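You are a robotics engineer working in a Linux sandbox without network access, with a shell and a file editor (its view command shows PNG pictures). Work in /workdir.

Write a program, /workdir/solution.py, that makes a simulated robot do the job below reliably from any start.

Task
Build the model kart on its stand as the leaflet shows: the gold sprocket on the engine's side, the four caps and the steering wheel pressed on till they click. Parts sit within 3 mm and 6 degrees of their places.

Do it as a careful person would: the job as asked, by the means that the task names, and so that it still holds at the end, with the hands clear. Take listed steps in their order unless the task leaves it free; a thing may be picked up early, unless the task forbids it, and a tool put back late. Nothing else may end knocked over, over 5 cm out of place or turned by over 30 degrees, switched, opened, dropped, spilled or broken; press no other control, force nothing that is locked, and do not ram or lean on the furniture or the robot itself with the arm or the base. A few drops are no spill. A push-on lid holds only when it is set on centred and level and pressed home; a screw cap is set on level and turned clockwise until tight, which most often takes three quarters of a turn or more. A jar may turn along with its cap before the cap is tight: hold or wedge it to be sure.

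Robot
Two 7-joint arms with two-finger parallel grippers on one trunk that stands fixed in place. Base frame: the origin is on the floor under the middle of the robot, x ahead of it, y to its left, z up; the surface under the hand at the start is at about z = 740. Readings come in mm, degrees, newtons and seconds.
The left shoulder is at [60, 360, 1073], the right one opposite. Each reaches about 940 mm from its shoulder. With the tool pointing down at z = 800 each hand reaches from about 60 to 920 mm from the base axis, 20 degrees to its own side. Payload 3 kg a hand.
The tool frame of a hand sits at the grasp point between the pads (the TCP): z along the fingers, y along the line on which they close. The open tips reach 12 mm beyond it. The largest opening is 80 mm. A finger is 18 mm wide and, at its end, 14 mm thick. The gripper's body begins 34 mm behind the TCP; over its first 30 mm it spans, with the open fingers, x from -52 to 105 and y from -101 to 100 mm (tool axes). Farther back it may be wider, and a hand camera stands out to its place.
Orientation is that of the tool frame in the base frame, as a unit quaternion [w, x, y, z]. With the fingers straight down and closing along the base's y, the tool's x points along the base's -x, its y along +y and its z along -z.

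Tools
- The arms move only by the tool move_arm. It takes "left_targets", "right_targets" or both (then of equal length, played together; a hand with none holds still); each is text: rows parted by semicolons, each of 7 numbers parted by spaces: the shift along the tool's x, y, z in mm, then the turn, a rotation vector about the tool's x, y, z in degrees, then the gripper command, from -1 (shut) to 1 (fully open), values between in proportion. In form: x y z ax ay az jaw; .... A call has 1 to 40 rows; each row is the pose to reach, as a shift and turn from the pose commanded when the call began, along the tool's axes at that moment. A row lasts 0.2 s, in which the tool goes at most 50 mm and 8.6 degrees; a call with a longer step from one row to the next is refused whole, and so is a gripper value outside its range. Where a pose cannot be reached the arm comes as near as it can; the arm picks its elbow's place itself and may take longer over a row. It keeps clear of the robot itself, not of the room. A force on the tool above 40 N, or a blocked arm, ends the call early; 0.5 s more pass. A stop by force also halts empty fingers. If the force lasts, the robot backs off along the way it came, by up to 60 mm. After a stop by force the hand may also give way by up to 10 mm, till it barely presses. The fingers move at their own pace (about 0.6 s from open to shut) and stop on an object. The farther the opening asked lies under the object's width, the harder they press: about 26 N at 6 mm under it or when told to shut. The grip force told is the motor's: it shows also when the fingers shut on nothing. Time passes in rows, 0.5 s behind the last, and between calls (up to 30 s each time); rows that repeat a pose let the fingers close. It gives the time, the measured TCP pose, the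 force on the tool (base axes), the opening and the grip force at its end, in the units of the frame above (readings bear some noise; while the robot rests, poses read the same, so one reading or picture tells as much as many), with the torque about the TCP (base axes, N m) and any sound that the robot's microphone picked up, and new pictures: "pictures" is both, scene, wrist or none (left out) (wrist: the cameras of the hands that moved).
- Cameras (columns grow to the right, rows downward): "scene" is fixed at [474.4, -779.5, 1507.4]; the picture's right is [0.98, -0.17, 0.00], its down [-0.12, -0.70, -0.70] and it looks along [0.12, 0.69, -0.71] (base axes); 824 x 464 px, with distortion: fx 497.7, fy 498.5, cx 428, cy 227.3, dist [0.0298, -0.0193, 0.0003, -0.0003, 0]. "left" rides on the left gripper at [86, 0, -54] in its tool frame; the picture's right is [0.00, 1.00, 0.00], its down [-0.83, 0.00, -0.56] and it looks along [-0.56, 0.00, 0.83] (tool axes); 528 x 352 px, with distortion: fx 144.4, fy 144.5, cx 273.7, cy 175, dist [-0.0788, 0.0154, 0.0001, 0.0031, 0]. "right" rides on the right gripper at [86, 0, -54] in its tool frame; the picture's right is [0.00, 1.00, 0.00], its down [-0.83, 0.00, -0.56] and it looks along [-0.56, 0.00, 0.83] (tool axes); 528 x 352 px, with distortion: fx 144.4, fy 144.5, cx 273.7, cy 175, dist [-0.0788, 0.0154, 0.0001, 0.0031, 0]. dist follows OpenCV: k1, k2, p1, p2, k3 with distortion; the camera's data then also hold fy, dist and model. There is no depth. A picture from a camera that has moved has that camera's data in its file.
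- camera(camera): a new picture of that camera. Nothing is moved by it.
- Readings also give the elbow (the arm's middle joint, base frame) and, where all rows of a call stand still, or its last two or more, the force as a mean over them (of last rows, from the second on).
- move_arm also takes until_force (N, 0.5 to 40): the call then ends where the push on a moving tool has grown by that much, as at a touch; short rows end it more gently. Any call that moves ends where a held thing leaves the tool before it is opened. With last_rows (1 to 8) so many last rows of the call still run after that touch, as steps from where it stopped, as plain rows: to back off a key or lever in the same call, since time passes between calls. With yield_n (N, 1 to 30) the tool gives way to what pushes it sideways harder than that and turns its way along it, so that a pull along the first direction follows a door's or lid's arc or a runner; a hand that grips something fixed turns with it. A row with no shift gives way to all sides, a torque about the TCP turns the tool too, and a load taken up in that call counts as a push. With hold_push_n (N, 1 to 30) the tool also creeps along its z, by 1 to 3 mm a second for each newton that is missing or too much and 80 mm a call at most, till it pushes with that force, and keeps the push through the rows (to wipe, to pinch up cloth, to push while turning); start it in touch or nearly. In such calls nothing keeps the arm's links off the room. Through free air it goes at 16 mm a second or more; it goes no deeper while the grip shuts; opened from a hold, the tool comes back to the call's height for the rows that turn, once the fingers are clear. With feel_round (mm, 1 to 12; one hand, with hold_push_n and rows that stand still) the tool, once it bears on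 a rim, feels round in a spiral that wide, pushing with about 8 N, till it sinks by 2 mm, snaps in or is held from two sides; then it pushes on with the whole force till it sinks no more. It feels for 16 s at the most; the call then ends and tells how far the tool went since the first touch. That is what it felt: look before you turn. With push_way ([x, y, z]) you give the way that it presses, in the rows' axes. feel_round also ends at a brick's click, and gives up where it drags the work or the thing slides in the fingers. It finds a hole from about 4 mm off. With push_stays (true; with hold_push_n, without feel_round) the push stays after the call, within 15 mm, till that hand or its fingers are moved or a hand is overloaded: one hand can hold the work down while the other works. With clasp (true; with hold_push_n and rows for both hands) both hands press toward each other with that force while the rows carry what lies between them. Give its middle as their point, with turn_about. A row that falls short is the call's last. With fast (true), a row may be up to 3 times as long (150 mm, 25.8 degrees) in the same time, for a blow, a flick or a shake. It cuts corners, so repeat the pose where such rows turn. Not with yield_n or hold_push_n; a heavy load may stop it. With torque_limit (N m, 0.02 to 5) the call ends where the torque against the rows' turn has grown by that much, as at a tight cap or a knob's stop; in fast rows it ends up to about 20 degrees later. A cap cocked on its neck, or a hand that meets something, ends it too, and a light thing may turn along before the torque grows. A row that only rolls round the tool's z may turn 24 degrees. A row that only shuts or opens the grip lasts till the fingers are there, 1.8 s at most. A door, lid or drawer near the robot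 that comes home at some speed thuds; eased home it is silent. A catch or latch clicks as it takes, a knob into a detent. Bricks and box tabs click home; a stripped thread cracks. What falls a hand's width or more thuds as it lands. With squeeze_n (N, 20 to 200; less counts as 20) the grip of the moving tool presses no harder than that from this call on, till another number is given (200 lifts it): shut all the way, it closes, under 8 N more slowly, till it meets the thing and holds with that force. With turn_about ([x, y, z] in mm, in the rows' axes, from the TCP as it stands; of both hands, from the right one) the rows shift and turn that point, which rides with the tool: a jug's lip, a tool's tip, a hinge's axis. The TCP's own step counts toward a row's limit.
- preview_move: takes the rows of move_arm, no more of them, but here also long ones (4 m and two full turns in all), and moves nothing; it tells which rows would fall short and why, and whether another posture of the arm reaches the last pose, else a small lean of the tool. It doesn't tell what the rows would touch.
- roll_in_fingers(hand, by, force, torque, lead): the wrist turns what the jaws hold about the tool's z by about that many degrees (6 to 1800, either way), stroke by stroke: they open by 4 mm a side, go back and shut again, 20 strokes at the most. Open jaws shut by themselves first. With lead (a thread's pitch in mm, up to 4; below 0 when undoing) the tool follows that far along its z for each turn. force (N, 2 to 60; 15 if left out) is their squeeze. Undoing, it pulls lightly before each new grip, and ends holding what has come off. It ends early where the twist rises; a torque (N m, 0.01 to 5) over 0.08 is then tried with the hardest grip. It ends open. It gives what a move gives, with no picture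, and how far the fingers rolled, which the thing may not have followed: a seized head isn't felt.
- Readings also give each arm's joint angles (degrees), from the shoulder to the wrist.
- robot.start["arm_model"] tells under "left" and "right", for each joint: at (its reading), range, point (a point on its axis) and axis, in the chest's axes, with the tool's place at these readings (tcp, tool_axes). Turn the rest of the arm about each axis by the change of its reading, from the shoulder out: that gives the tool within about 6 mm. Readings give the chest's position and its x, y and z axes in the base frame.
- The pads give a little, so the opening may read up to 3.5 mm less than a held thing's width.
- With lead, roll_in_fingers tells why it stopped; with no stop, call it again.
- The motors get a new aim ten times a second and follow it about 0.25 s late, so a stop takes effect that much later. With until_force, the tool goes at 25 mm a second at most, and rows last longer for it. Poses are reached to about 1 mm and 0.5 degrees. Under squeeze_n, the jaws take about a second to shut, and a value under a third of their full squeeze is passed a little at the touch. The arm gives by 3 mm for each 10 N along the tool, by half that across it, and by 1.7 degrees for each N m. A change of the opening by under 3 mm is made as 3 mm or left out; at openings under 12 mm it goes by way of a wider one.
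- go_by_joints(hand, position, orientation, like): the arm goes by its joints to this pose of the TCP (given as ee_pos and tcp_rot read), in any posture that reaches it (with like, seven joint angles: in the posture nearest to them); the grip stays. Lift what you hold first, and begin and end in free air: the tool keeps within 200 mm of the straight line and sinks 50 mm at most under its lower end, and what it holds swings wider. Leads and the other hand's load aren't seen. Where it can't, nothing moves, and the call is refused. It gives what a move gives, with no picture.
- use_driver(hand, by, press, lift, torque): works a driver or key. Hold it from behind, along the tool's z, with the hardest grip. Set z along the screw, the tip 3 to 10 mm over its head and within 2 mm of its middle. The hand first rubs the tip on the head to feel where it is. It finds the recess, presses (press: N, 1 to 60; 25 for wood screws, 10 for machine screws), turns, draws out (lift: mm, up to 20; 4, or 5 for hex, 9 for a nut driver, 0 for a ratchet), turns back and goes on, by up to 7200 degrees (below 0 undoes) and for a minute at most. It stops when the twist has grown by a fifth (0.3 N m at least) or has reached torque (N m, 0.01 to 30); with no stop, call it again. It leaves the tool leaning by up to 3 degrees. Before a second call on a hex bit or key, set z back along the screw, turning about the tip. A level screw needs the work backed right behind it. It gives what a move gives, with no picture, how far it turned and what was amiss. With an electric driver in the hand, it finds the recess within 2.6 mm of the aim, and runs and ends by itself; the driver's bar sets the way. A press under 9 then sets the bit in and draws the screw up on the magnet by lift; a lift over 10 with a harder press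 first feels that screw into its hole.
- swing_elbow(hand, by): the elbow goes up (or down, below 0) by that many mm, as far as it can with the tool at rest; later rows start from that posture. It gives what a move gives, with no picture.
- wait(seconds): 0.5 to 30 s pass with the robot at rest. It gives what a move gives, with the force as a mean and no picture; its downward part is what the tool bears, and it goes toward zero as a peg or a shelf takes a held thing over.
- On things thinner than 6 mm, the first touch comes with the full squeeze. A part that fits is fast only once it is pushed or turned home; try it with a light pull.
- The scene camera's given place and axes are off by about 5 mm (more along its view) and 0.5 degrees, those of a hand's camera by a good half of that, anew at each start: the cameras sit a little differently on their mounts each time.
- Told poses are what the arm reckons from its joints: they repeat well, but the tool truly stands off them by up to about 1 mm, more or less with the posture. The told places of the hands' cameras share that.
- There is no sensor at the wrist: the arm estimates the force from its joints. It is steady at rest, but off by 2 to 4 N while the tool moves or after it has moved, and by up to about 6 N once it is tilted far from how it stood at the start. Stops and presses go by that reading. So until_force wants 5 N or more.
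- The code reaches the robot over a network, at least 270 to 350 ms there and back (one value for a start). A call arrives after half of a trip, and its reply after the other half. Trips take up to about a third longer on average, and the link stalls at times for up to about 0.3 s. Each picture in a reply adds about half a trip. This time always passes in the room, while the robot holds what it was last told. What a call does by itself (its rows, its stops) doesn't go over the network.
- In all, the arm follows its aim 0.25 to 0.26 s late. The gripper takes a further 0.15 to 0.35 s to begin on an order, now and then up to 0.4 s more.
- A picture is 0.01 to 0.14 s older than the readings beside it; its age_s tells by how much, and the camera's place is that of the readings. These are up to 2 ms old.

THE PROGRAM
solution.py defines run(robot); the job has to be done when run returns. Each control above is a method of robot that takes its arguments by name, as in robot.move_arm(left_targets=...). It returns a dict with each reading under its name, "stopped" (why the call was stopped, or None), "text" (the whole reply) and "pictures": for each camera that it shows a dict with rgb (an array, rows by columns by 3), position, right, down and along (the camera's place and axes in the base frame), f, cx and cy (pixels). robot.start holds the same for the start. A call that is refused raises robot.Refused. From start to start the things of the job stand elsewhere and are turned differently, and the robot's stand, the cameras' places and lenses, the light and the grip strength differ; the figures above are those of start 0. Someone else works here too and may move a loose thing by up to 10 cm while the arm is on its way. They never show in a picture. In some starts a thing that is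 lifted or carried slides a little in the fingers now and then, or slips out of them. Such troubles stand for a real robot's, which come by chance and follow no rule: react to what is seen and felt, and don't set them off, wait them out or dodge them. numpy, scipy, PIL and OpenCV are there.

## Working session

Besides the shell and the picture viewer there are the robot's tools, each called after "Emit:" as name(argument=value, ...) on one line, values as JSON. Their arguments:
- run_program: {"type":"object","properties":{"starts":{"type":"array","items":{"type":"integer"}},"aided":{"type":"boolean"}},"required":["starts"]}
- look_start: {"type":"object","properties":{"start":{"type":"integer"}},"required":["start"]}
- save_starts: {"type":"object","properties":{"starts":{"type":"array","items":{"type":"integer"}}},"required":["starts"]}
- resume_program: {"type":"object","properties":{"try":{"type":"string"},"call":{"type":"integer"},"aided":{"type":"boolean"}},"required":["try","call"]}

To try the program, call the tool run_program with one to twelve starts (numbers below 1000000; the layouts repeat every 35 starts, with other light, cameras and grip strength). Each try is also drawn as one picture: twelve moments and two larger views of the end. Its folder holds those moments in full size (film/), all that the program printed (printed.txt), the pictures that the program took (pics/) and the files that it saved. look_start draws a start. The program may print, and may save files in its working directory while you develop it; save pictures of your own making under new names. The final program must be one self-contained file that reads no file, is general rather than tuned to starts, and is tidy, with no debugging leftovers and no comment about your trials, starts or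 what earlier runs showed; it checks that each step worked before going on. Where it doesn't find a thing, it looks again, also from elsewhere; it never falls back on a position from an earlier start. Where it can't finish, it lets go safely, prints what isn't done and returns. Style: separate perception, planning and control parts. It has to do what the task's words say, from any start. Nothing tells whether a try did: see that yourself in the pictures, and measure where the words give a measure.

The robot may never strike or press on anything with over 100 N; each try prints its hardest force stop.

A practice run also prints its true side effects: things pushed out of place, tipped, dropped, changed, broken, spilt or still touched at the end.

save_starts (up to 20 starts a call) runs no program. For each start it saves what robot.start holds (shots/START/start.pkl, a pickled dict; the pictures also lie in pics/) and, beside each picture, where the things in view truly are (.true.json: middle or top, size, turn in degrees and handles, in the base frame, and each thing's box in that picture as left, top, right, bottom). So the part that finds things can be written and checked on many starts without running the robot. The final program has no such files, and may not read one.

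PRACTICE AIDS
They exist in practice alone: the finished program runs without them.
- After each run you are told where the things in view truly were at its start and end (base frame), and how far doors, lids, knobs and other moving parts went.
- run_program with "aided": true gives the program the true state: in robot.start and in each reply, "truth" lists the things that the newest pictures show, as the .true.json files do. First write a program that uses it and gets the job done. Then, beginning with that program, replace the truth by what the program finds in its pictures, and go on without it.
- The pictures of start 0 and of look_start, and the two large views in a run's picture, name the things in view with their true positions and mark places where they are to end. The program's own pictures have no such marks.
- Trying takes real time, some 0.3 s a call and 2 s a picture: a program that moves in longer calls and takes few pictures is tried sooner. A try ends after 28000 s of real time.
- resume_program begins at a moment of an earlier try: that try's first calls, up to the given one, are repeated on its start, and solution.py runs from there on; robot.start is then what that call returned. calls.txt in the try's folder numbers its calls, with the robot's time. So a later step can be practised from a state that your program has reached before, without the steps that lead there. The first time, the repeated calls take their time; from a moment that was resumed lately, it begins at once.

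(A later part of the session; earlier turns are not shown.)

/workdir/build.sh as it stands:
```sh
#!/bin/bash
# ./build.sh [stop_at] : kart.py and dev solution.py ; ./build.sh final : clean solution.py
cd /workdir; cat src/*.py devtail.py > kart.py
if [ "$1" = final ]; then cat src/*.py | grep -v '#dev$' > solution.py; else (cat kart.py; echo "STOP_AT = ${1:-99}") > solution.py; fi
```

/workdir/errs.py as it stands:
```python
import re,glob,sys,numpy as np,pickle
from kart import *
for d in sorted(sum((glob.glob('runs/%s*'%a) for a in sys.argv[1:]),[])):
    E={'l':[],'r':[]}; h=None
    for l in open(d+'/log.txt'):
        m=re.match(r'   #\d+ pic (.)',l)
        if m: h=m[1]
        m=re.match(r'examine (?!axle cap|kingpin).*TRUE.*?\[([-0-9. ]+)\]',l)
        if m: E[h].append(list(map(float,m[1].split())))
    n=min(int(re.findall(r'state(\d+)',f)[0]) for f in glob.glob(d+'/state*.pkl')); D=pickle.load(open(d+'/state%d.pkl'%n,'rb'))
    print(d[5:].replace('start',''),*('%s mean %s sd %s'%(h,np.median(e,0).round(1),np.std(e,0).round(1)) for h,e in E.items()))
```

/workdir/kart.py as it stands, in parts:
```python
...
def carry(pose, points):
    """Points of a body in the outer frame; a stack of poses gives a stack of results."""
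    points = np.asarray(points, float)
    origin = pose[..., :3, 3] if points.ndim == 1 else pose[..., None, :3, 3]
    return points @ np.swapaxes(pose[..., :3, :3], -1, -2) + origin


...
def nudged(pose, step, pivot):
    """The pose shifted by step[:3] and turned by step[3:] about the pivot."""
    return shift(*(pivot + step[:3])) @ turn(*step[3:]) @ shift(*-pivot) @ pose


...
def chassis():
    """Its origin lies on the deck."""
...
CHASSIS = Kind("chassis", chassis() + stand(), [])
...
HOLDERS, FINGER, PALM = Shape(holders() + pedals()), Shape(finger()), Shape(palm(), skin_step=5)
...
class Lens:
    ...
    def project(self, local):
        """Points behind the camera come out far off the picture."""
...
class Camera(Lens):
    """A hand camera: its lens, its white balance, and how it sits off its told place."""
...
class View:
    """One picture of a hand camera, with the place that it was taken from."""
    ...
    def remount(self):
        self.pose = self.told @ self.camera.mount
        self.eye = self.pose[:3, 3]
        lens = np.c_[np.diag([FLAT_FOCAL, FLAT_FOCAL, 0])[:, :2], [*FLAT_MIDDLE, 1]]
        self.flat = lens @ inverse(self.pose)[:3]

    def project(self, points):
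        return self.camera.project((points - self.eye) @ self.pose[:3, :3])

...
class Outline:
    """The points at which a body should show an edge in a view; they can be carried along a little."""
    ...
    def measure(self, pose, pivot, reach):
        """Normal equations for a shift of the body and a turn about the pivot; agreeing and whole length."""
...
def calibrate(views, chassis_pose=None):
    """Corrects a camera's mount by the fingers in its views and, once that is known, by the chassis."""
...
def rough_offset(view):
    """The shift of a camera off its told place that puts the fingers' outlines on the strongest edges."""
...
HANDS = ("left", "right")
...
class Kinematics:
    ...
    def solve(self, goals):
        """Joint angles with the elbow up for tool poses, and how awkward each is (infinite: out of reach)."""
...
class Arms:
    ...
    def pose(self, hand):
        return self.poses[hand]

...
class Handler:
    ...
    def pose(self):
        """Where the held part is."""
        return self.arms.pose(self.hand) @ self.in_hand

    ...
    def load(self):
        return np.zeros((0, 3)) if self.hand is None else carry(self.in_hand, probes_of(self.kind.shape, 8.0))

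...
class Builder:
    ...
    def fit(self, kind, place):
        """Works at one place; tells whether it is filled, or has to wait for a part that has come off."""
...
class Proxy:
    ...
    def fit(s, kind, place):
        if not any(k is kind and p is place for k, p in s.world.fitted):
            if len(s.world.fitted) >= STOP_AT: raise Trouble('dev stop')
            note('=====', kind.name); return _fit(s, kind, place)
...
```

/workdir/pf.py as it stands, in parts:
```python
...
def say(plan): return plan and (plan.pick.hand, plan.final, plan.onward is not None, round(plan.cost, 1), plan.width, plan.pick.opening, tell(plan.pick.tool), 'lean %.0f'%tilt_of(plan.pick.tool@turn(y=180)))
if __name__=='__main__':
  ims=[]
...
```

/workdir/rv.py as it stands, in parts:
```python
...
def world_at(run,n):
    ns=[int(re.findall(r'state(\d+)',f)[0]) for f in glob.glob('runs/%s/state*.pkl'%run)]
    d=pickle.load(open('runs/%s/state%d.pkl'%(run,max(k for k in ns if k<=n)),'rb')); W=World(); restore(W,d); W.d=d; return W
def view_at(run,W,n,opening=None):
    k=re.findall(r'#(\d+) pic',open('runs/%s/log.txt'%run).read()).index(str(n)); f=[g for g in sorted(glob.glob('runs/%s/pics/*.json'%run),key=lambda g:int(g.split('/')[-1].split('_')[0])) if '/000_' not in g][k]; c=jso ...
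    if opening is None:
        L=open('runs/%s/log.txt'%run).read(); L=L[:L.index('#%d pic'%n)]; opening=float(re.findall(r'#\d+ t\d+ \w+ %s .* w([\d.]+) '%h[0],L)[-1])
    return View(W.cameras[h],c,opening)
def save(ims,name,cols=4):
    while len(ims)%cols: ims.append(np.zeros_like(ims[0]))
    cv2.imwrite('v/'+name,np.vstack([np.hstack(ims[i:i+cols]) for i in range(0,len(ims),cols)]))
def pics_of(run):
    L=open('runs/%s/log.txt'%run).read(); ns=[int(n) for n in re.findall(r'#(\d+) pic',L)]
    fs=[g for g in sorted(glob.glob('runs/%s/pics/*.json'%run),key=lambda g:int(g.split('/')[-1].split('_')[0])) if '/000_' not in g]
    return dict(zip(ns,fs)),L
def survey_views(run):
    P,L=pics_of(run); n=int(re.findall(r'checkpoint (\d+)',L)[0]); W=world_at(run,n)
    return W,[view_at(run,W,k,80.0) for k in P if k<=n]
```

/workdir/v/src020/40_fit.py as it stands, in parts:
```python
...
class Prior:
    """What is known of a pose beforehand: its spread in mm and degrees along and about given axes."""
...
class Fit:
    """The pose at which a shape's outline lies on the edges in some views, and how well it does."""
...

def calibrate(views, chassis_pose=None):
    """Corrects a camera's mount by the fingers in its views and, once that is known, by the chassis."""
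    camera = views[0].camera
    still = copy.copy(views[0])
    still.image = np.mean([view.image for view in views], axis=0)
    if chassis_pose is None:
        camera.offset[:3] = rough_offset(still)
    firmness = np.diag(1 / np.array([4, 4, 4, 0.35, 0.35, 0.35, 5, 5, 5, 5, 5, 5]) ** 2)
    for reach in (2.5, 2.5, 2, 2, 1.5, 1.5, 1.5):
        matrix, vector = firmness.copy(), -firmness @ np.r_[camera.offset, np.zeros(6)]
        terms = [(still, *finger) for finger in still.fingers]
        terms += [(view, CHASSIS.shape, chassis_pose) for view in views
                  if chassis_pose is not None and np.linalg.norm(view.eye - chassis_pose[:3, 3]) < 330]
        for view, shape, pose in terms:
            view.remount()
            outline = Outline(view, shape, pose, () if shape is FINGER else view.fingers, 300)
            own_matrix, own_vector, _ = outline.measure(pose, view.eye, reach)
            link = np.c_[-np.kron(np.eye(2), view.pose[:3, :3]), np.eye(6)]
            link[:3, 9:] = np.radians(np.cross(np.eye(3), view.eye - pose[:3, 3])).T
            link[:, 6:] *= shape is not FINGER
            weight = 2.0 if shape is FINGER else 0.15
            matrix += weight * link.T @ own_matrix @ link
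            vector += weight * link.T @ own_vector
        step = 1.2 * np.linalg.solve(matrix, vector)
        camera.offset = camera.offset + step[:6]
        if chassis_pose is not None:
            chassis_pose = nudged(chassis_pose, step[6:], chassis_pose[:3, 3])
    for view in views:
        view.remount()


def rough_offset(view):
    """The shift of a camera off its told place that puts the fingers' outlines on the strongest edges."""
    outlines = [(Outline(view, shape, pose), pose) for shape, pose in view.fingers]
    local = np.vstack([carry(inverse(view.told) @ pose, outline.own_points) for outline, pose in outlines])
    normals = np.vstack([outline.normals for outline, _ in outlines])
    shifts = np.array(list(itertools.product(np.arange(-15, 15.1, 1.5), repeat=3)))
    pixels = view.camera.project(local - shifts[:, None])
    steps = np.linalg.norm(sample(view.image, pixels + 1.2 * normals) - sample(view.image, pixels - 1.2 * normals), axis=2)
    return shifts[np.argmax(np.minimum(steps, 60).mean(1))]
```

```bash
cd /workdir && cat src/30_views.py; cat sv.py; export OMP_NUM_THREADS=1 OPENBLAS_NUM_THREADS=1; python errs.py 028 029
```

```text
# ======================================================================================
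# Perception: colours and pictures
# ======================================================================================

# Each paint is a mix of clouds: share, middle and spread in (lightness, redness, blueness).
PAINTS = {
    MAT: [(0.1, 4.21, -0.38, -0.21, 0.22, 0.04, 0.03), (0.9, 4.57, -0.43, -0.23, 0.19, 0.03, 0.02)],
    WOOD: [(0.1, 4.30, 0.14, -0.22, 0.36, 0.05, 0.11), (0.9, 4.94, 0.18, -0.27, 0.21, 0.03, 0.03)],
    BLACK: [(0.2, 3.43, -0.15, -0.13, 0.38, 0.10, 0.05), (0.08, 3.3, 0.10, -0.22, 0.28, 0.06, 0.07),
            (0.8, 3.82, 0.03, -0.01, 0.34, 0.04, 0.03)],
    GREY: [(0.3, 4.10, -0.04, -0.06, 0.26, 0.07, 0.04), (0.7, 4.80, 0.02, 0.02, 0.26, 0.03, 0.03)],
    STEEL: [(0.3, 4.14, -0.30, -0.18, 0.26, 0.09, 0.05), (0.2, 4.37, -0.07, -0.01, 0.31, 0.07, 0.12),
            (0.5, 4.85, 0.02, -0.01, 0.32, 0.04, 0.04)],
    WHITE: [(0.3, 4.49, -0.05, -0.10, 0.25, 0.05, 0.04), (0.7, 5.20, 0.06, -0.04, 0.22, 0.05, 0.03)],
    RED: [(0.2, 3.84, 0.94, -0.24, 0.24, 0.19, 0.06), (0.8, 4.38, 1.02, -0.10, 0.22, 0.13, 0.04)],
    ORANGE: [(0.5, 4.39, 0.74, -0.67, 0.31, 0.05, 0.09), (0.5, 4.66, 0.65, -0.48, 0.21, 0.06, 0.07)],
    YELLOW: [(0.6, 4.36, 0.20, -1.37, 0.33, 0.04, 0.24), (0.4, 4.71, 0.19, -1.04, 0.21, 0.04, 0.15)],
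    GOLD: [(0.4, 3.76, 0.10, -1.22, 0.25, 0.16, 0.27), (0.6, 4.44, 0.21, -0.93, 0.31, 0.08, 0.21)],
    BLUE: [(0.7, 4.47, -0.34, 0.52, 0.24, 0.06, 0.04), (0.3, 4.50, -0.22, 0.43, 0.26, 0.06, 0.05)],
    PURPLE: [(0.4, 3.98, 0.17, 0.42, 0.24, 0.07, 0.08), (0.6, 4.16, 0.31, 0.59, 0.20, 0.04, 0.05)],
    GREEN: [(0.4, 3.98, -0.65, -0.56, 0.24, 0.07, 0.05), (0.6, 4.21, -0.47, -0.44, 0.25, 0.07, 0.06)],
    PAPER: [(0.7, 4.95, 0.06, -0.08, 0.25, 0.03, 0.03), (0.3, 4.50, 0.08, -0.07, 0.40, 0.10, 0.06)],
}
MAT_RGB, WOOD_RGB = np.array([70.0, 112.0, 87.0]), np.array([162.0, 134.0, 100.0])
TONE_LOW, TONE_STEP, TONE_BINS = np.array([2.4, -1.0, -1.9]), np.array([0.14, 0.035, 0.035]), (25, 72, 80)
UNSEEN = int(np.prod(TONE_BINS))
CAMERA_IN_TOOL = frame((86, 0, -54)) @ turn(y=-34.2) @ turn(z=90)
LAST_CLEAR_ROW = 272
FLAT_SIZE, FLAT_FOCAL, FLAT_MIDDLE = (880, 450), 200.0, np.array([440.0, 290.0])


def features_of(rgb):
    """Lightness, redness and blueness of white-balanced colours."""
    logs = np.log(rgb + 10)
    return np.stack([logs.mean(-1), logs[..., 0] - logs[..., 1], logs[..., 2] - logs[..., 1]], axis=-1)


def tones_of(rgb):
    """The number of the bin that each colour falls in."""
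    bins = np.clip(np.rint((features_of(rgb) - TONE_LOW) / TONE_STEP), 0, np.array(TONE_BINS) - 1).astype(np.int32)
    return (bins[..., 0] * TONE_BINS[1] + bins[..., 1]) * TONE_BINS[2] + bins[..., 2]


def tone_votes():
    """How much each tone speaks for each paint, pure or blurred into the ground: from -1 to 1; 0 if unseen."""
    features = (TONE_LOW + TONE_STEP * np.indices(TONE_BINS).reshape(3, -1).T).astype(np.float32)
    blurs = [(0.7, 0.0, MAT_RGB)] + [(0.05, part, rgb) for part in (0.12, 0.25, 0.4) for rgb in (MAT_RGB, WOOD_RGB)]
    chances = np.zeros((len(PAINTS), UNSEEN), np.float32)
    for paint, clouds in PAINTS.items():
        for (share, light, red, blue, *spread), (weight, part, ground) in itertools.product(clouds, blurs):
            rgb = np.exp(light - (red + blue) / 3 + np.array([red, 0, blue])) - 10
            middle, spread = features_of((1 - part) * rgb + part * ground), 1.15 * np.array(spread)
            off = ((features - middle.astype(np.float32)) / spread.astype(np.float32)) ** 2 @ np.ones(3, np.float32)
            chances[paint] += share * weight / spread.prod() / (1 + off / 9) ** 6
    shares = np.array([1.0 if paint in (MAT, WOOD) else 0.03 for paint in PAINTS])
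    rest = shares @ chances - shares[:, None] * chances + 0.3
    return np.pad((chances - rest) / (chances + rest), ((0, 0), (0, 1))).astype(np.float32)


VOTES = tone_votes()


def greenish(rgb):
    return (rgb[..., 1] > 1.2 * rgb[..., 0]) & (rgb[..., 1] > 1.1 * rgb[..., 2]) & (rgb[..., 1] > 55)


class Lens:
    """Turns points in a camera's axes into pixels."""

    def __init__(self, picture):
        self.focal = np.array([picture["f"], picture.get("fy", picture["f"])])
        self.middle = np.array([picture["cx"], picture["cy"]])
        self.dist = np.array(picture.get("dist", np.zeros(5)), float)

    def project(self, local):
        """Points behind the camera come out far off the picture."""
        depth = np.maximum(local[..., 2], 1e-2)
        x, y = np.clip(local[..., 0] / depth, -4, 4), np.clip(local[..., 1] / depth, -4, 4)
        k1, k2, p1, p2, k3 = self.dist
        r2 = x * x + y * y
        gain = 1 + r2 * (k1 + r2 * (k2 + r2 * k3))
        bent = np.stack([x * gain + 2 * p1 * x * y + p2 * (r2 + 2 * x * x),
                         y * gain + 2 * p2 * x * y + p1 * (r2 + 2 * y * y)], axis=-1)
        return bent * self.focal + self.middle


def camera_pose(picture):
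    axes = np.c_[picture["right"], picture["down"], picture["along"]]
    return frame(picture["position"], Rotation.from_matrix(axes).as_matrix())


def mount_of(pairs):
    """From pairs of told tool and camera poses: the camera's place on the tool, and the tool's bias against it."""
    tools, cameras = map(np.array, zip(*pairs))
    matrix = np.vstack([*(np.c_[tool[:3, :3], np.eye(3)] for tool in tools), np.c_[np.zeros((3, 3)), 0.3 * np.eye(3)]])
    place, bias = np.split(np.linalg.lstsq(matrix, np.r_[(cameras - tools)[:, :3, 3].ravel(), 0, 0, 0], rcond=None)[0], 2)
    return frame(place, Rotation.from_matrix((inverse(tools) @ cameras)[:, :3, :3]).mean().as_matrix()), bias


class Camera(Lens):
    """A hand camera: its lens, its white balance, and how it sits off its told place."""

    def __init__(self, pictures, in_tool):
        super().__init__(pictures[0])
        self.in_tool = in_tool
        colours = np.array([cv2.blur(picture["rgb"], (3, 3))[:LAST_CLEAR_ROW:3, ::3] for picture in pictures], float)
        self.gain = (MAT_RGB / np.median(colours[greenish(colours)], axis=0)).astype(np.float32)
        self.last_column = pictures[0]["rgb"].shape[1] - 1
        self.offset = np.zeros(6)
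        flat = (np.stack(np.meshgrid(*map(np.arange, FLAT_SIZE)), axis=-1) - FLAT_MIDDLE) / FLAT_FOCAL
        self.sources = self.project(np.dstack([flat, np.ones(flat.shape[:2])])).astype(np.float32)

    @property
    def mount(self):
        return frame(self.offset[:3]) @ turn(*self.offset[3:])

    def holds(self, pixels, margin=3):
        return ((pixels[..., 0] > margin) & (pixels[..., 0] < self.last_column - margin)
                & (pixels[..., 1] > margin) & (pixels[..., 1] < LAST_CLEAR_ROW))


def sample(image, pixels):
    """Bilinear samples of an image at a two-dimensional array of pixels."""
    if pixels.size == 0:
        return np.zeros((*pixels.shape[:2], 3), np.float32)
    pixels = pixels.astype(np.float32)
    return cv2.remap(image, pixels[..., 0], pixels[..., 1], cv2.INTER_LINEAR, borderMode=cv2.BORDER_REPLICATE)


class View:
    """One picture of a hand camera, with the place that it was taken from."""

    def __init__(self, camera, picture, opening):
        self.camera, self.told = camera, camera_pose(picture)
        self.tool = self.told @ inverse(camera.in_tool)
        self.fingers = fingers(self.tool, opening)
        self.image = cv2.GaussianBlur(picture["rgb"].astype(np.float32), (0, 0), 0.6) * camera.gain
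        self.remount()

    def remount(self):
        self.pose = self.told @ self.camera.mount
        self.eye = self.pose[:3, 3]
        lens = np.c_[np.diag([FLAT_FOCAL, FLAT_FOCAL, 0])[:, :2], [*FLAT_MIDDLE, 1]]
        self.flat = lens @ inverse(self.pose)[:3]

    def project(self, points):
        return self.camera.project((points - self.eye) @ self.pose[:3, :3])

    def flat_tones(self):
        """The tones of the picture with its distortion taken out, and with the fingers blanked."""
        tones = tones_of(sample(self.image, self.camera.sources))
        tones[~self.camera.holds(self.camera.sources, 1)] = UNSEEN
        tones[[0, -1]] = tones[:, [0, -1]] = UNSEEN
        for shape, pose in self.fingers:
            self.blank(tones, shape, pose, 2.0)
        return tones

    def blank(self, tones, shape, pose, margin, only_its_paints=False):
        """Marks the flat tones that a body covers as unseen."""
        flat = self.flat @ pose
        for number, piece in enumerate(shape.pieces):
            spots = piece.core @ flat[:, :3].T + flat[:, 3]
            if spots[:, 2].min() < 20:
                spots = shape.edges[shape.edges[:, 13] == number, :3] @ flat[:, :3].T + flat[:, 3]
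                spots = spots[spots[:, 2] > 20]
            if len(spots):
                hull = cv2.convexHull(np.rint(spots[:, :2] / spots[:, 2:]).astype(np.int32))
                rim = (piece.rounding + margin) * FLAT_FOCAL / spots[:, 2].mean()
                canvas, mark = (np.zeros(tones.shape, np.uint8), 1) if only_its_paints else (tones, UNSEEN)
                cv2.fillConvexPoly(canvas, hull, mark)
                cv2.polylines(canvas, [hull], True, mark, max(1, round(2 * rim)))
                if only_its_paints:
                    covered = np.flatnonzero(canvas)
                    tones.flat[covered[VOTES[shape.colours[number], tones.flat[covered]] > -0.3]] = UNSEEN


def mat_middle(pictures):
    """Where the green mat lies, roughly, from pictures of any cameras; None if it doesn't show."""
    grid = np.stack(np.meshgrid(np.arange(100.0, 1200, 10), np.arange(-900.0, 900, 10),
                                TABLE_GUESS + MAT_OVER_TABLE), axis=-1)[:, :, 0]
    green = np.zeros(grid.shape[:2], bool)
    for picture in pictures:
        local = carry(inverse(camera_pose(picture)), grid.reshape(-1, 3)).reshape(grid.shape)
        pixels = Lens(picture).project(local)
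        inside = (unit(local)[..., 2] > 0.45) & np.all((pixels > 0) & (pixels < picture["rgb"].shape[1::-1]), axis=-1)
        green |= inside & greenish(sample(cv2.GaussianBlur(picture["rgb"], (0, 0), 1), pixels))
    patches, count = ndimage.label(ndimage.binary_opening(ndimage.binary_closing(green, iterations=2), iterations=2))
    if count == 0:
        return None
    mat = grid[patches == np.argmax(np.bincount(patches.ravel())[1:]) + 1]
    return (mat.min(0) + mat.max(0)) / 2


import pickle,glob
from kart import *
from devlib import sheet
def loadsv(s):
    d=pickle.load(open(sorted(glob.glob('/workdir/runs/*_start%d/survey.pkl'%s))[-1],'rb'))
    for c in d['shots']: c['rgb']=cv2.imdecode(c['rgb'],1)
    return d
import time
from devlib import virt
TN={'rear axle':'kart rear axle','front wheel':'kart front wheel','seat':'kart seat','radiator':'kart radiator','engine':'kart engine','fuel tank':'kart fuel tank','silencer':'kart silencer','rear bumper':'kart rear bumper','steering wheel':'kart steering wheel'}
def cdict(v):
    R=v.pose[:3,:3]; c=v.camera; return dict(rgb=np.clip(v.image,0,255).astype(np.uint8),position=v.eye,right=R[:,0],down=R[:,1],along=R[:,2],f=c.focal[0],fy=c.focal[1],cx=c.middle[0],cy=c.middle[1],dist=c.dist)
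def overlay(v,bodies,target,half,px=200,others=(),text=''):
    im,pr=virt(cdict(v),target,half,px,1.3,.75)
    for i,(sh,W) in enumerate(bodies):
        o=Outline(v,sh,W,[b for j,b in enumerate(bodies) if j!=i]+list(others)+v.fingers,1500)
        if len(o.own_points):
            for u in pr(carry(W,o.own_points)):
                x,y=int(round(u[0])),int(round(u[1]))
                if 0<=x<px-1 and 0<=y<px-1: im[y,x]=(0,255,255) if i%2==0 else (255,0,255)
    cv2.putText(im,text,(2,12),0,.42,(255,255,255)); return im
def truths(d):
    T={}
    for tr in d['truth']:
        for t in tr: T[t['name'],round(t['centre'][0]),round(t['centre'][1])]=t
    return list(T.values())
def versus(p,T):
    c=[t for t in T if t['name']==TN.get(p.kind.name,p.kind.name)]
    if not c: return None
    t=min(c,key=lambda t:np.linalg.norm(t['centre']-p.centre)); tw=p.pose@p.kind.symmetries[:2]
    dy=min(abs((np.degrees(np.arctan2(q[1,0],q[0,0]))-t['yaw']+180)%360-180) for q in tw) if p.kind is not KINGPIN_CAP and t['tilt']<50 else 0
    return np.linalg.norm(t['centre']-p.centre),dy,(min(abs(tilt_of(q)-t['tilt']) for q in tw) if p.kind is not AXLE else 0),t
def setup(s):
    d=loadsv(s); W=World(); V=W.set_up({h:[(c,c['width']) for c in d['shots'] if c['cam']==h] for h in HANDS},np.array([*d['mat'],750.]),dict.fromkeys(HANDS,CAMERA_IN_TOOL)); return d,W,V
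KIND={k.name:k for k in BUILD_ORDER}
def quick(s):
    d=loadsv(s); r=pickle.load(open('/workdir/v/r%d.pkl'%s,'rb')); W=World(); V=[]
    for h in HANDS:
        P=[c for c in d['shots'] if c['cam']==h]; W.cameras[h]=cam=Camera(P,CAMERA_IN_TOOL); cam.offset=r['off'][h]; V+=[View(cam,c,c['width']) for c in P]
    W.chassis=r['chassis']; W.ground=Ground(W.chassis); W.leaflet=r['leaflet']; return d,W,V,r
028_100 l mean [ 1.1  0.1 -0.3] sd [0.3 0.5 1.2] r mean [-0.7 -0.1  0. ] sd [1.3 0.8 0.6]
028_101 l mean [0.3 0.9 0.5] sd [0.1 0.4 1.3] r mean [ 0.6 -0.6  1.1] sd [0.3 0.3 0.6]
028_102 l mean [-0.1  0.7 -0.6] sd [0.5 0.4 1.3] r mean [ 0.9 -0.3  0.8] sd [0.2 0.1 0.6]
028_103 l mean [ 1.2  0.4 -0.6] sd [0.5 0.6 1. ] r mean [-0.  -1.   0.6] sd [0.4 0.3 0.6]
028_95 l mean [ 0.5 -0.  -2. ] sd [0.2 0.3 1.3] r mean [-0.3 -1.6 -1.2] sd [0.3 0.3 0.4]
028_96 l mean [ 1.  -1.3  0.3] sd [0.6 0.7 1.4] r mean [-1.1 -0.1  0.8] sd [0.3 0.3 0.4]
028_97 l mean [-1.5 -0.7 -0.2] sd [0.2 0.6 1.2] r mean [ 0.1  0.8 -0.3] sd [0.4 0.2 0.4]
028_98 l mean [ 0.  -0.4  0.5] sd [0.3 0.4 1.3] r mean [-1.1  0.7  0. ] sd [0.5 0.5 0.5]
028_99 l mean [ 0.8  0.4 -0.5] sd [0.3 0.5 1.5] r mean [-0.6 -0.2  0.4] sd [0.4 0.3 0.6]
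029_114 l mean [ 0.4 -0.1 -0.8] sd [1.6 1.5 1.1] r mean [ 0.1 -0.2 -0.9] sd [0.3 0.2 0.7]
029_115 l mean [-0.8 -1.  -0.8] sd [0.7 0.5 1.1] r mean [-0.6  1.1  0.9] sd [0.7 0.6 0.3]
029_124 l mean [-1.4 -0.7 -0.9] sd [0.4 0.5 1.9] r mean [0.5 0.6 0.7] sd [0.4 0.4 0.4]
029_128 l mean [ 0.6 -0.2 -0.6] sd [0.3 0.8 1.4] r mean [-0.3  1.1  0.6] sd [0.4 1.3 2. ]
029_129 l mean [-0.6  0.8 -0.4] sd [0.3 0.5 1.2] r mean [1.2 0.4 0.5] sd [0.7 0.4 0.5]
029_131 l mean [ 0.2  1.  -1. ] sd [0.6 1.1 1.4] r mean [ 0.4 -1.  -0.7] sd [0.3 0.3 0.3]
029_132 l mean [ 0.3 -0.3 -1.1] sd [0.4 0.4 1.2] r mean [-1.1  0.9  0.8] sd [0.5 0.3 0.6]
029_134 l mean [-0.7 -0.4  1. ] sd [0.3 0.5 1.3] r mean [0.2 0.9 1.1] sd [0.3 0.3 0.5]
029_138 l mean [-0.8  0.1  0.6] sd [0.4 0.4 1.5] r mean [ 0.2  1.3 -0.6] sd [0.3 0.3 0.5]
```

```bash
cd /workdir && export OMP_NUM_THREADS=1 OPENBLAS_NUM_THREADS=1; cat > cal.py <<'EOF'
from rv import *
import sys
def shots_of(run):
    P,L=pics_of(run); n=int(re.findall(r'checkpoint (\d+)',L)[0]); W=world_at(run,n)
    # only the first survey: pictures before the first 'examine'
    cut=L.index('\nexamine'); ns=[int(k) for k in re.findall(r'#(\d+) pic',L[:cut])][:-2]
    S={'left':[],'right':[]}
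    for k in ns:
        f=P[k]; c=json.load(open(f)); c['rgb']=cv2.imread(f[:-4]+'png')[...,::-1].copy(); S[f.split('_')[-1][:-5]].append((c,80.0))
    return W,S
if __name__=='__main__':
  for run in sys.argv[1:]:
    W,S=shots_of(run)
    print(run,{h:len(s) for h,s in S.items()},W.chassis[:3,3].round(1))
    for h in HANDS:
        cam=Camera([p for p,_ in S[h]],W.cameras[h].in_tool); V=[View(cam,*s) for s in S[h]]
        print(h,'run',W.cameras[h].offset.round(2), 'near',sum(np.linalg.norm(v.eye-W.chassis[:3,3])<330 for v in V))
        still=copy.copy(V[0]); still.image=np.mean([v.image for v in V],axis=0); print('  rough',rough_offset(still))
        calibrate(V); print('  fingers',cam.offset.round(2))
        for i in range(4):
            calibrate(V,W.chassis); print('  chassis',cam.offset.round(2))
EOF
python cal.py 029_start114 029_start115
```

```text
029_start114 {'left': 12, 'right': 20} [ 545.1 -115.8  768.1]
left run [ 0.62  0.41 -0.17  0.37  0.33 -0.04] near 4
  rough [1.5 0.  0. ]
  fingers [ 1.44  0.73 -0.2   0.54 -0.04  0.03]
  chassis [ 0.66  0.36 -0.19  0.35  0.33 -0.01]
  chassis [ 1.05 -0.13 -0.05 -0.02  0.24  0.17]
  chassis [ 1.19 -0.09 -0.1  -0.03  0.21  0.2 ]
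  chassis [ 1.14 -0.08 -0.07 -0.03  0.23  0.17]
right run [-0.76  1.51  1.96 -0.2  -0.17 -0.06] near 12
  rough [-1.5  1.5  1.5]
  fingers [-1.26  1.01  1.91 -0.39  0.07  0.15]
  chassis [-0.76  1.51  1.97 -0.2  -0.17 -0.06]
  chassis [-0.78  1.71  1.94 -0.16 -0.17 -0.06]
  chassis [-0.78  1.74  1.92 -0.15 -0.17 -0.07]
  chassis [-0.77  1.74  1.93 -0.15 -0.17 -0.06]
029_start115 {'left': 16, 'right': 16} [545.8  33.3 766.7]
left run [-0.52 -1.05 -1.25 -0.13 -0.05  0.07] near 8
  rough [ 0.  -1.5 -1.5]
  fingers [-0.51 -1.16 -1.17 -0.04 -0.14 -0.12]
  chassis [-0.52 -1.05 -1.25 -0.12 -0.04  0.07]
  chassis [-0.52 -1.04 -1.26 -0.12 -0.05  0.07]
  chassis [-0.52 -1.04 -1.25 -0.12 -0.04  0.07]
  chassis [-0.52 -1.04 -1.25 -0.12 -0.05  0.07]
right run [ 0.42 -1.89 -1.42 -0.46 -0.04  0.11] near 8
  rough [ 0.  -1.5 -3. ]
  fingers [ 0.21 -1.68 -1.61 -0.31  0.02  0.05]
  chassis [ 0.42 -1.89 -1.42 -0.46 -0.04  0.11]
  chassis [ 0.42 -1.91 -1.42 -0.46 -0.04  0.11]
  chassis [ 0.43 -1.9  -1.42 -0.46 -0.04  0.11]
  chassis [ 0.43 -1.91 -1.42 -0.47 -0.04  0.11]
```

```bash
cd /workdir && export OMP_NUM_THREADS=1 OPENBLAS_NUM_THREADS=1; cat > cal2.py <<'EOF'
from cal import *
ims=[]
for run,h in (('029_start114','left'),('029_start114','right'),('029_start115','left')):
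    W,S=shots_of(run)
    cam=Camera([p for p,_ in S[h]],W.cameras[h].in_tool); V=[View(cam,*s) for s in S[h]]; cam.offset=W.cameras[h].offset.copy()
    still=copy.copy(V[0]); still.image=np.mean([v.image for v in V],axis=0); still.remount()
    k=4; im=cv2.resize(np.clip(still.image[150:290,120:420]*1.5,0,255).astype(np.uint8)[...,::-1],None,fx=k,fy=k,interpolation=cv2.INTER_CUBIC)
    for sh,p in still.fingers:
        o=Outline(still,sh,p,(),600)
        for u in (still.project(carry(p,o.own_points))-[120,150]+.5)*k-.5: cv2.circle(im,(int(round(u[0])),int(round(u[1]))),1,(0,255,255),-1)
    ims.append(im)
    ws=re.findall(r'#\d+ t\d+ \w+ %s .* w([\d.]+) '%h[0],open('runs/%s/log.txt'%run).read())[:14]; print(run,h,ws)
save(ims,'a.png',1)
EOF
python cal2.py
```

```text
029_start114 left ['80.0', '80.0', '80.0', '80.0', '80.0', '80.0', '80.0', '80.0', '80.0', '80.0', '80.0', '80.0', '80.0', '80.0']
029_start114 right ['80.0', '80.0', '80.0', '80.0', '80.0', '80.0', '80.0', '80.0', '80.0', '80.0', '80.0', '80.0', '80.0', '80.0']
029_start115 left ['80.0', '80.0', '80.0', '80.0', '80.0', '80.0', '80.0', '80.0', '80.0', '80.0', '80.0', '80.0', '80.0', '80.0']
```

View /workdir/v/a.png

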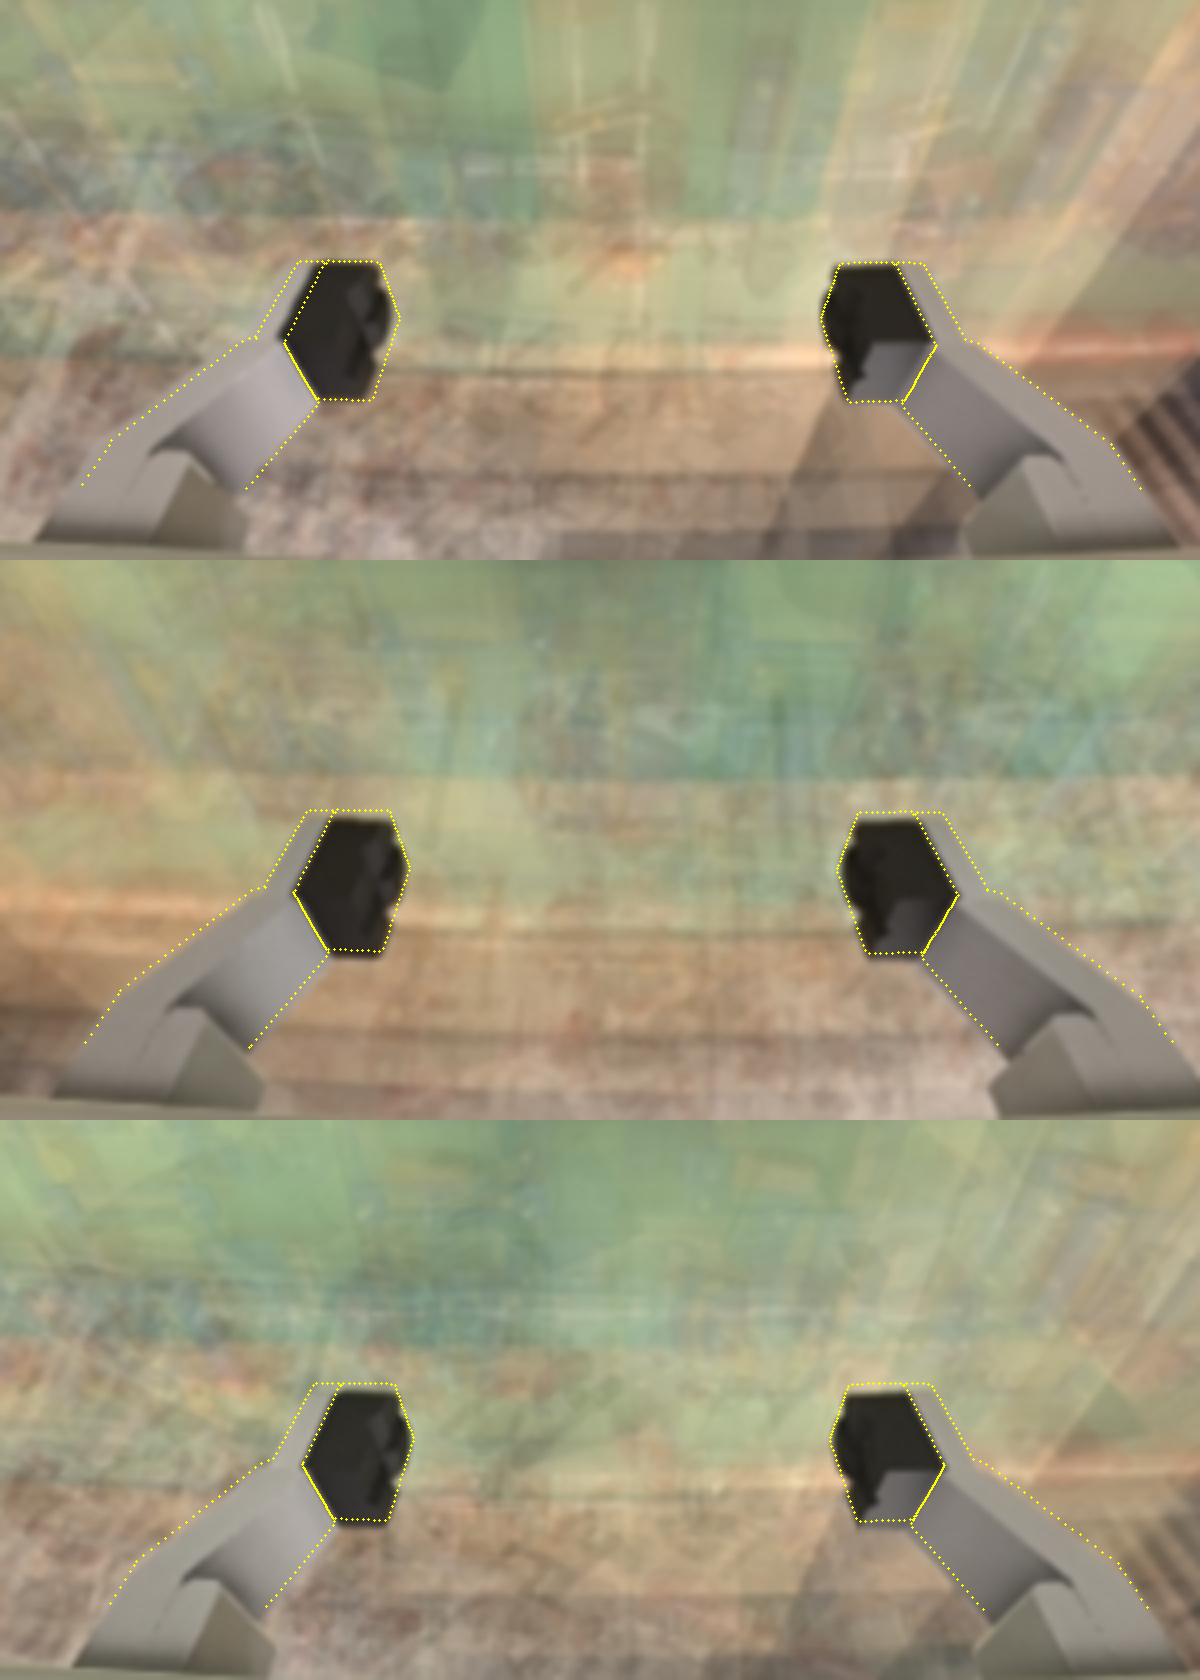

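```bash
cd /workdir && export OMP_NUM_THREADS=1 OPENBLAS_NUM_THREADS=1; cat > cal3.py <<'EOF'
from cal import *
def finger_fit(still,start,reaches):
    cam=still.camera; cam.offset=np.r_[start,0,0,0.]
    firm=np.diag(1/np.array([4,4,4,.35,.35,.35])**2)
    for reach in reaches:
        M,v,ln=firm.copy(),-firm@cam.offset,0
        still.remount()
        for sh,p in still.fingers:
            m,b,l=Outline(still,sh,p,(),300).measure(p,still.eye,reach); link=-np.kron(np.eye(2),still.pose[:3,:3]); M+=2*link.T@m@link; v+=2*link.T@b; ln=ln+l
        cam.offset=cam.offset+1.2*np.linalg.solve(M,v)
    return cam.offset.round(2),round(ln[0]/ln[1],3)
for run,h in (('029_start114','left'),('029_start128','right'),('028_start100','right')):
    W,S=shots_of(run)
    cam=Camera([p for p,_ in S[h]],W.cameras[h].in_tool); V=[View(cam,*s) for s in S[h]]
    still=copy.copy(V[0]); still.image=np.mean([v.image for v in V],axis=0); r=rough_offset(still); print(run,h,r,W.cameras[h].offset.round(2))
    for d in [(0,0,0),*(2*np.eye(3)),*(-2*np.eye(3))]:
        print('  ',np.array(d),*finger_fit(still,r+d,(2.5,2.5,2,2,1.5,1.5,1.5)),*finger_fit(still,r+d,(4,4,4,3,3,3,2.5,2.5,2,2,1.5,1.5,1.5)))
EOF
python cal3.py
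```

```text
029_start114 left [1.5 0.  0. ] [ 0.62  0.41 -0.17  0.37  0.33 -0.04]
   [0 0 0] [ 1.44  0.73 -0.2   0.54 -0.04  0.03] 0.366 [2.11 0.86 1.33 0.27 0.03 0.08] 0.399
   [2. 0. 0.] [2.07 0.75 1.41 0.26 0.04 0.04] 0.406 [2.09 0.84 1.46 0.29 0.04 0.08] 0.409
   [0. 2. 0.] [ 1.99  0.7   0.46 -0.24 -0.03 -0.16] 0.376 [ 1.99  0.57  0.46 -0.25 -0.04 -0.15] 0.379
   [0. 0. 2.] [2.07 0.85 1.47 0.3  0.04 0.06] 0.409 [2.09 0.84 1.46 0.3  0.03 0.07] 0.41
   [-2. -0. -0.] [ 1.27  0.52 -0.15  0.47 -0.01  0.03] 0.355 [2.04 0.88 1.3  0.27 0.05 0.06] 0.394
   [-0. -2. -0.] [ 1.27  0.39 -0.16  0.4   0.01  0.02] 0.356 [2.08 0.81 1.42 0.26 0.04 0.07] 0.407
   [-0. -0. -2.] [ 1.6   0.28 -0.31  0.2   0.05  0.25] 0.352 [2.06 0.86 1.32 0.27 0.05 0.08] 0.396
029_start128 right [-4.5 -1.5  1.5] [-4.   -1.51  3.03 -0.33 -0.01  0.06]
   [0 0 0] [-3.93 -1.05  2.74 -0.03 -0.06  0.07] 0.409 [-3.88 -1.01  2.79 -0.01 -0.06  0.09] 0.405
   [2. 0. 0.] [-3.71 -0.71  1.79  0.29  0.08  0.21] 0.375 [-3.9  -1.04  2.8  -0.03 -0.04  0.09] 0.404
   [0. 2. 0.] [-3.95 -0.23  1.57 -0.15 -0.12 -0.06] 0.349 [-3.8  -1.01  2.73 -0.   -0.08  0.1 ] 0.405
   [0. 0. 2.] [-3.91 -1.02  2.8  -0.02 -0.04  0.09] 0.407 [-3.9  -1.03  2.8  -0.02 -0.04  0.09] 0.406
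   [-2. -0. -0.] [-4.65 -1.39  1.32  0.08 -0.13  0.08] 0.328 [-3.85 -1.02  2.79 -0.02 -0.07  0.09] 0.402
   [-0. -2. -0.] [-3.9  -1.06  2.76 -0.04 -0.06  0.08] 0.406 [-3.9  -1.03  2.8  -0.03 -0.04  0.09] 0.406
   [-0. -0. -2.] [-3.89 -0.75  0.97  0.22 -0.16  0.04] 0.362 [-3.86 -1.01  2.79 -0.01 -0.07  0.09] 0.402
028_start100 right [ 3.  -4.5 -1.5] [ 2.35 -4.84 -0.88 -0.2   0.17 -0.02]
   [0 0 0] [ 2.68 -4.57 -1.52  0.07  0.07 -0.  ] 0.322 [ 1.85 -4.28  0.26 -0.06  0.24  0.08] 0.365
   [2. 0. 0.] [ 2.92 -4.52 -1.25  0.18  0.21  0.25] 0.316 [ 1.85 -4.26  0.24 -0.05  0.24  0.08] 0.365
   [0. 2. 0.] [ 2.13 -3.61 -0.78 -0.19  0.24  0.38] 0.32 [ 1.83 -4.25  0.23 -0.05  0.24  0.08] 0.365
   [0. 0. 2.] [ 1.88 -4.29  0.29 -0.07  0.24  0.1 ] 0.369 [ 1.85 -4.26  0.27 -0.05  0.25  0.09] 0.363
   [-2. -0. -0.] [ 1.88 -4.31 -0.33 -0.04  0.06 -0.02] 0.351 [ 1.87 -4.28  0.26 -0.06  0.23  0.09] 0.363
   [-0. -2. -0.] [ 2.06 -4.23 -0.    0.03  0.23  0.17] 0.365 [ 1.84 -4.28  0.26 -0.06  0.25  0.08] 0.366
   [-0. -0. -2.] [ 2.72 -4.65 -1.51  0.02  0.06 -0.01] 0.324 [ 1.84 -4.26  0.25 -0.05  0.24  0.08] 0.365
```

```bash
cd /workdir && export OMP_NUM_THREADS=1 OPENBLAS_NUM_THREADS=1; cat rep.py; cp -r src v/src029; python - <<'EOF'
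s=open('src/40_fit.py').read()
a=s.index('def calibrate('); b=s.index('def rough_offset(')
new='''def calibrate(views, chassis_pose=None):
    """Corrects a camera's mount by the fingers in its views and, once that is known, by the chassis."""
    camera, still = views[0].camera, copy.copy(views[0])
    still.image = np.mean([view.image for view in views], axis=0)
    if chassis_pose is None:
        rough = np.r_[rough_offset(still), 0, 0, 0]
        fits = [fit_mount(rough + [0, 0, nearer, 0, 0, 0], still) for nearer in (-1.5, 0, 1.5, 3)]
        camera.offset = max(fits, key=lambda fit: fit[1])[0]
    else:
        near = [view for view in views if np.linalg.norm(view.eye - chassis_pose[:3, 3]) < 330]
        camera.offset = fit_mount(camera.offset, still, near, chassis_pose)[0]
    for view in views:
        view.remount()


def fit_mount(offset, still, views=(), chassis_pose=None):
    """A camera's offset, improved by the fingers in one view and the chassis in others; and the length that agrees."""
    camera, firmness = still.camera, np.diag(1 / np.array([4, 4, 4, 0.35, 0.35, 0.35, 5, 5, 5, 5, 5, 5]) ** 2)
    for reach in (4, 4, 4, 3, 3, 3, 2.5, 2.5, 2, 2, 1.5, 1.5, 1.5):
        camera.offset = offset
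        matrix, vector, agreeing = firmness.copy(), -firmness @ np.r_[offset, np.zeros(6)], 0.0
        terms = [(still, *finger) for finger in still.fingers] + [(view, CHASSIS.shape, chassis_pose) for view in views]
        for view, shape, pose in terms:
            view.remount()
            outline = Outline(view, shape, pose, () if shape is FINGER else view.fingers, 300)
            own_matrix, own_vector, lengths = outline.measure(pose, view.eye, reach)
            link = np.c_[-np.kron(np.eye(2), view.pose[:3, :3]), np.eye(6)]
            link[:3, 9:] = np.radians(np.cross(np.eye(3), view.eye - pose[:3, 3])).T
            link[:, 6:] *= shape is not FINGER
            weight = 2.0 if shape is FINGER else 0.15
            matrix += weight * link.T @ own_matrix @ link
            vector += weight * link.T @ own_vector
            agreeing += lengths[0]
        step = 1.2 * np.linalg.solve(matrix, vector)
        offset = offset + step[:6]
        if views:
            chassis_pose = nudged(chassis_pose, step[6:], chassis_pose[:3, 3])
    return offset, agreeing


'''
open('src/40_fit.py','w').write(s[:a]+new+s[b:])
EOF
./build.sh; cat > cal4.py <<'EOF'
from cal import *
def resid(V,C):
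    near=[v for v in V if np.linalg.norm(v.eye-C[:3,3])<330]
    C=Fit(CHASSIS.shape,Prior(C,(2,2,2,1,1,1)),near,reaches=(3,2,1.5),most=400).pose
    F=[Fit(CHASSIS.shape,Prior(C,(3,3,3,.05,.05,.05)),[v],reaches=(3,2,1.5),most=400) for v in near]
    e=np.array([(f.pose-C)[:3,3] for f in F]); return '%d rms %.2f ag %.2f'%(len(near),np.sqrt((e**2).sum(1).mean()),np.mean([f.agreement for f in F])),C[:3,3]
for run in sys.argv[1:]:
    W,S=shots_of(run); out=[run[4:]]; Cs=[[],[]]
    for h in HANDS:
        cam=Camera([p for p,_ in S[h]],W.cameras[h].in_tool); cam.offset=W.cameras[h].offset.copy(); V=[View(cam,*s) for s in S[h]]
        a,c0=resid(V,W.chassis); cam.offset=np.zeros(6); [v.remount() for v in V]; calibrate(V); f=cam.offset.copy(); calibrate(V,W.chassis); b,c1=resid(V,W.chassis); Cs[0].append(c0); Cs[1].append(c1)
        out+=[h[0],a,'->',b[2:],'d',(cam.offset-W.cameras[h].offset).round(1)]
    print(*out,'LR %.1f->%.1f'%(np.linalg.norm(Cs[0][0]-Cs[0][1]),np.linalg.norm(Cs[1][0]-Cs[1][1])),flush=True)
EOF
(python cal4.py $(ls runs | grep ^028) > v/c1.txt &  python cal4.py $(ls runs | grep ^029) > v/c2.txt; wait); cat v/c1.txt v/c2.txt | tr -s ' '
```

```text
"""rep(path, old, new): exact unique replace"""
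def rep(path,old,new,n=1):
    p='/workdir/src/'+path if '/' not in path else path; s=open(p).read(); assert s.count(old)>=1,('missing',old); assert n==0 or s.count(old)==n,('count',s.count(old),old); open(p,'w').write(s.replace(old,new))
import ast
def meth(path,cls,new):
    """replace or add methods of a class; new is indented by 4"""
    import textwrap
    p='/workdir/src/'+path; src=textwrap.dedent(new).strip('\n'); NL=src.split('\n')
    for f in ast.parse(src).body:
        s=open(p).read(); L=s.split('\n'); C=[c for c in ast.parse(s).body if getattr(c,'name','')==cls][0]
        st=min([f.lineno]+[d.lineno for d in f.decorator_list]); t=[('    '+l if l else l) for l in NL[st-1:f.end_lineno]]
        o=[g for g in C.body if getattr(g,'name',0)==f.name]
        if o: o=o[0]; L[min([o.lineno]+[d.lineno for d in o.decorator_list])-1:o.end_lineno]=t
        else: L[C.end_lineno:C.end_lineno]=['']+t
        open(p,'w').write('\n'.join(L))
def drop(path,name,cls=None):
    p='/workdir/src/'+path; s=open(p).read(); L=s.split('\n'); B=ast.parse(s).body
    if cls: B=[c for c in B if getattr(c,'name','')==cls][0].body
    o=[g for g in B if getattr(g,'name',0)==name][0]; del L[min([o.lineno]+[d.lineno for d in o.decorator_list])-(2 if cls else 3):o.end_lineno]; open(p,'w').write('\n'.join(L))
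def fn(path,new):
    from setfn import setfn; setfn('/workdir/src/'+path,new.strip('\n'))
start100 l 9 rms 0.92 ag 0.63 -> rms 0.72 ag 0.63 d [ 0.2 0.2 0.4 0.1 -0. 0. ] r 3 rms 2.33 ag 0.52 -> rms 0.51 ag 0.54 d [-0.7 0.2 1.4 -0.1 0.2 0.2] LR 2.1->1.0
start101 l 6 rms 0.49 ag 0.66 -> rms 0.47 ag 0.66 d [-0. -0. -0. -0. 0. -0.] r 6 rms 0.95 ag 0.63 -> rms 0.96 ag 0.63 d [ 0. -0. -0. -0. -0. 0.] LR 1.3->1.3
start102 l 3 rms 0.78 ag 0.65 -> rms 0.52 ag 0.65 d [ 0.2 -0.1 1.6 0.2 -0.1 0.2] r 9 rms 0.74 ag 0.57 -> rms 0.75 ag 0.57 d [ 0. -0. 0. 0. -0. -0.] LR 3.0->2.1
start103 l 20 rms 1.29 ag 0.63 -> rms 0.41 ag 0.63 d [ 0.7 0.6 1. 0.1 -0.1 -0. ] r 16 rms 0.76 ag 0.57 -> rms 0.75 ag 0.57 d [ 0. -0. 0.1 -0. -0. -0. ] LR 2.2->1.7
start95 l 6 rms 0.66 ag 0.60 -> rms 0.58 ag 0.59 d [ 0.2 -0.4 1.3 0.1 -0. 0. ] r 6 rms 0.66 ag 0.57 -> rms 0.50 ag 0.57 d [ 0.1 -0.5 1.2 0.1 -0. -0.1] LR 1.6->1.5
start96 l 6 rms 0.47 ag 0.52 -> rms 0.45 ag 0.51 d [-0. -0. -0.2 -0. 0. -0. ] r 6 rms 0.68 ag 0.55 -> rms 0.67 ag 0.54 d [-0. -0. 0. 0. 0. -0.] LR 2.2->2.2
start97 l 18 rms 0.51 ag 0.63 -> rms 0.41 ag 0.63 d [ 0. -0.2 0.1 -0.1 -0. -0. ] r 18 rms 0.78 ag 0.63 -> rms 0.68 ag 0.63 d [ 0.1 0. 0.1 0. -0. -0. ] LR 2.4->2.4
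start98 l 9 rms 0.72 ag 0.52 -> rms 0.65 ag 0.52 d [ 0. 0.2 0.1 0.1 -0. -0. ] r 3 rms 1.22 ag 0.59 -> rms 1.13 ag 0.59 d [ 0. 0.2 0.3 0.1 -0. -0. ] LR 3.1->2.9
start99 l 6 rms 0.59 ag 0.62 -> rms 0.54 ag 0.62 d [ 0.2 -0. 1.2 0.2 -0. 0. ] r 6 rms 1.20 ag 0.57 -> rms 1.14 ag 0.57 d [ 0. -0. 0. -0. 0. -0.] LR 1.8->1.8
start114 l 4 rms 3.14 ag 0.56 -> rms 0.53 ag 0.60 d [ 1. -0.1 1.9 -0.4 -0.1 0. ] r 12 rms 0.71 ag 0.59 -> rms 0.70 ag 0.59 d [ 0. -0.8 1.3 0. 0. 0. ] LR 5.1->1.1
start115 l 8 rms 0.56 ag 0.63 -> rms 0.55 ag 0.63 d [ 0. -0. 0. -0. -0. -0.] r 8 rms 0.62 ag 0.58 -> rms 0.63 ag 0.58 d [ 0. -0. -0. -0. -0. -0.] LR 1.9->1.9
start124 l 4 rms 0.81 ag 0.45 -> rms 0.73 ag 0.45 d [ 0.4 -0.1 1.4 0.2 -0.1 0.2] r 12 rms 0.65 ag 0.56 -> rms 0.67 ag 0.56 d [ 0. 0. 0. -0. -0. 0.] LR 2.8->1.7
start128 l 12 rms 0.67 ag 0.56 -> rms 0.48 ag 0.57 d [ 0.2 0.2 0.3 0. -0. -0. ] r 4 rms 0.55 ag 0.59 -> rms 0.31 ag 0.60 d [-0.2 -0. 0.2 -0.1 0.1 -0. ] LR 2.5->2.3
start129 l 8 rms 0.79 ag 0.55 -> rms 0.63 ag 0.55 d [0.1 0. 0.4 0. 0. 0. ] r 8 rms 0.66 ag 0.61 -> rms 0.66 ag 0.61 d [ 0. 0.1 0.1 0. -0. 0. ] LR 2.2->2.2
start131 l 8 rms 1.61 ag 0.60 -> rms 0.51 ag 0.61 d [-0.4 -0.2 1.2 0.2 0.4 0.2] r 8 rms 0.65 ag 0.59 -> rms 0.49 ag 0.59 d [ 0.1 -0.6 1.5 0.1 -0. -0.1] LR 2.8->1.9
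start132 l 8 rms 0.62 ag 0.53 -> rms 0.56 ag 0.53 d [ 0. -0.3 1.2 0.1 0. 0. ] r 8 rms 0.78 ag 0.52 -> rms 0.63 ag 0.53 d [ 0. -0.3 0.3 -0.2 0. 0. ] LR 2.2->2.1
start134 l 8 rms 0.65 ag 0.59 -> rms 0.64 ag 0.59 d [ 0. 0. -0. 0. -0. 0.] r 8 rms 0.75 ag 0.48 -> rms 0.69 ag 0.48 d [ 0. 0. -0. 0. -0. -0.] LR 1.9->1.9
start138 l 8 rms 0.41 ag 0.45 -> rms 0.42 ag 0.45 d [-0. -0. 0. -0. 0. -0.] r 8 rms 0.67 ag 0.44 -> rms 0.56 ag 0.45 d [ 0.1 -0.7 1.4 0.1 -0. -0. ] LR 2.9->1.5
```

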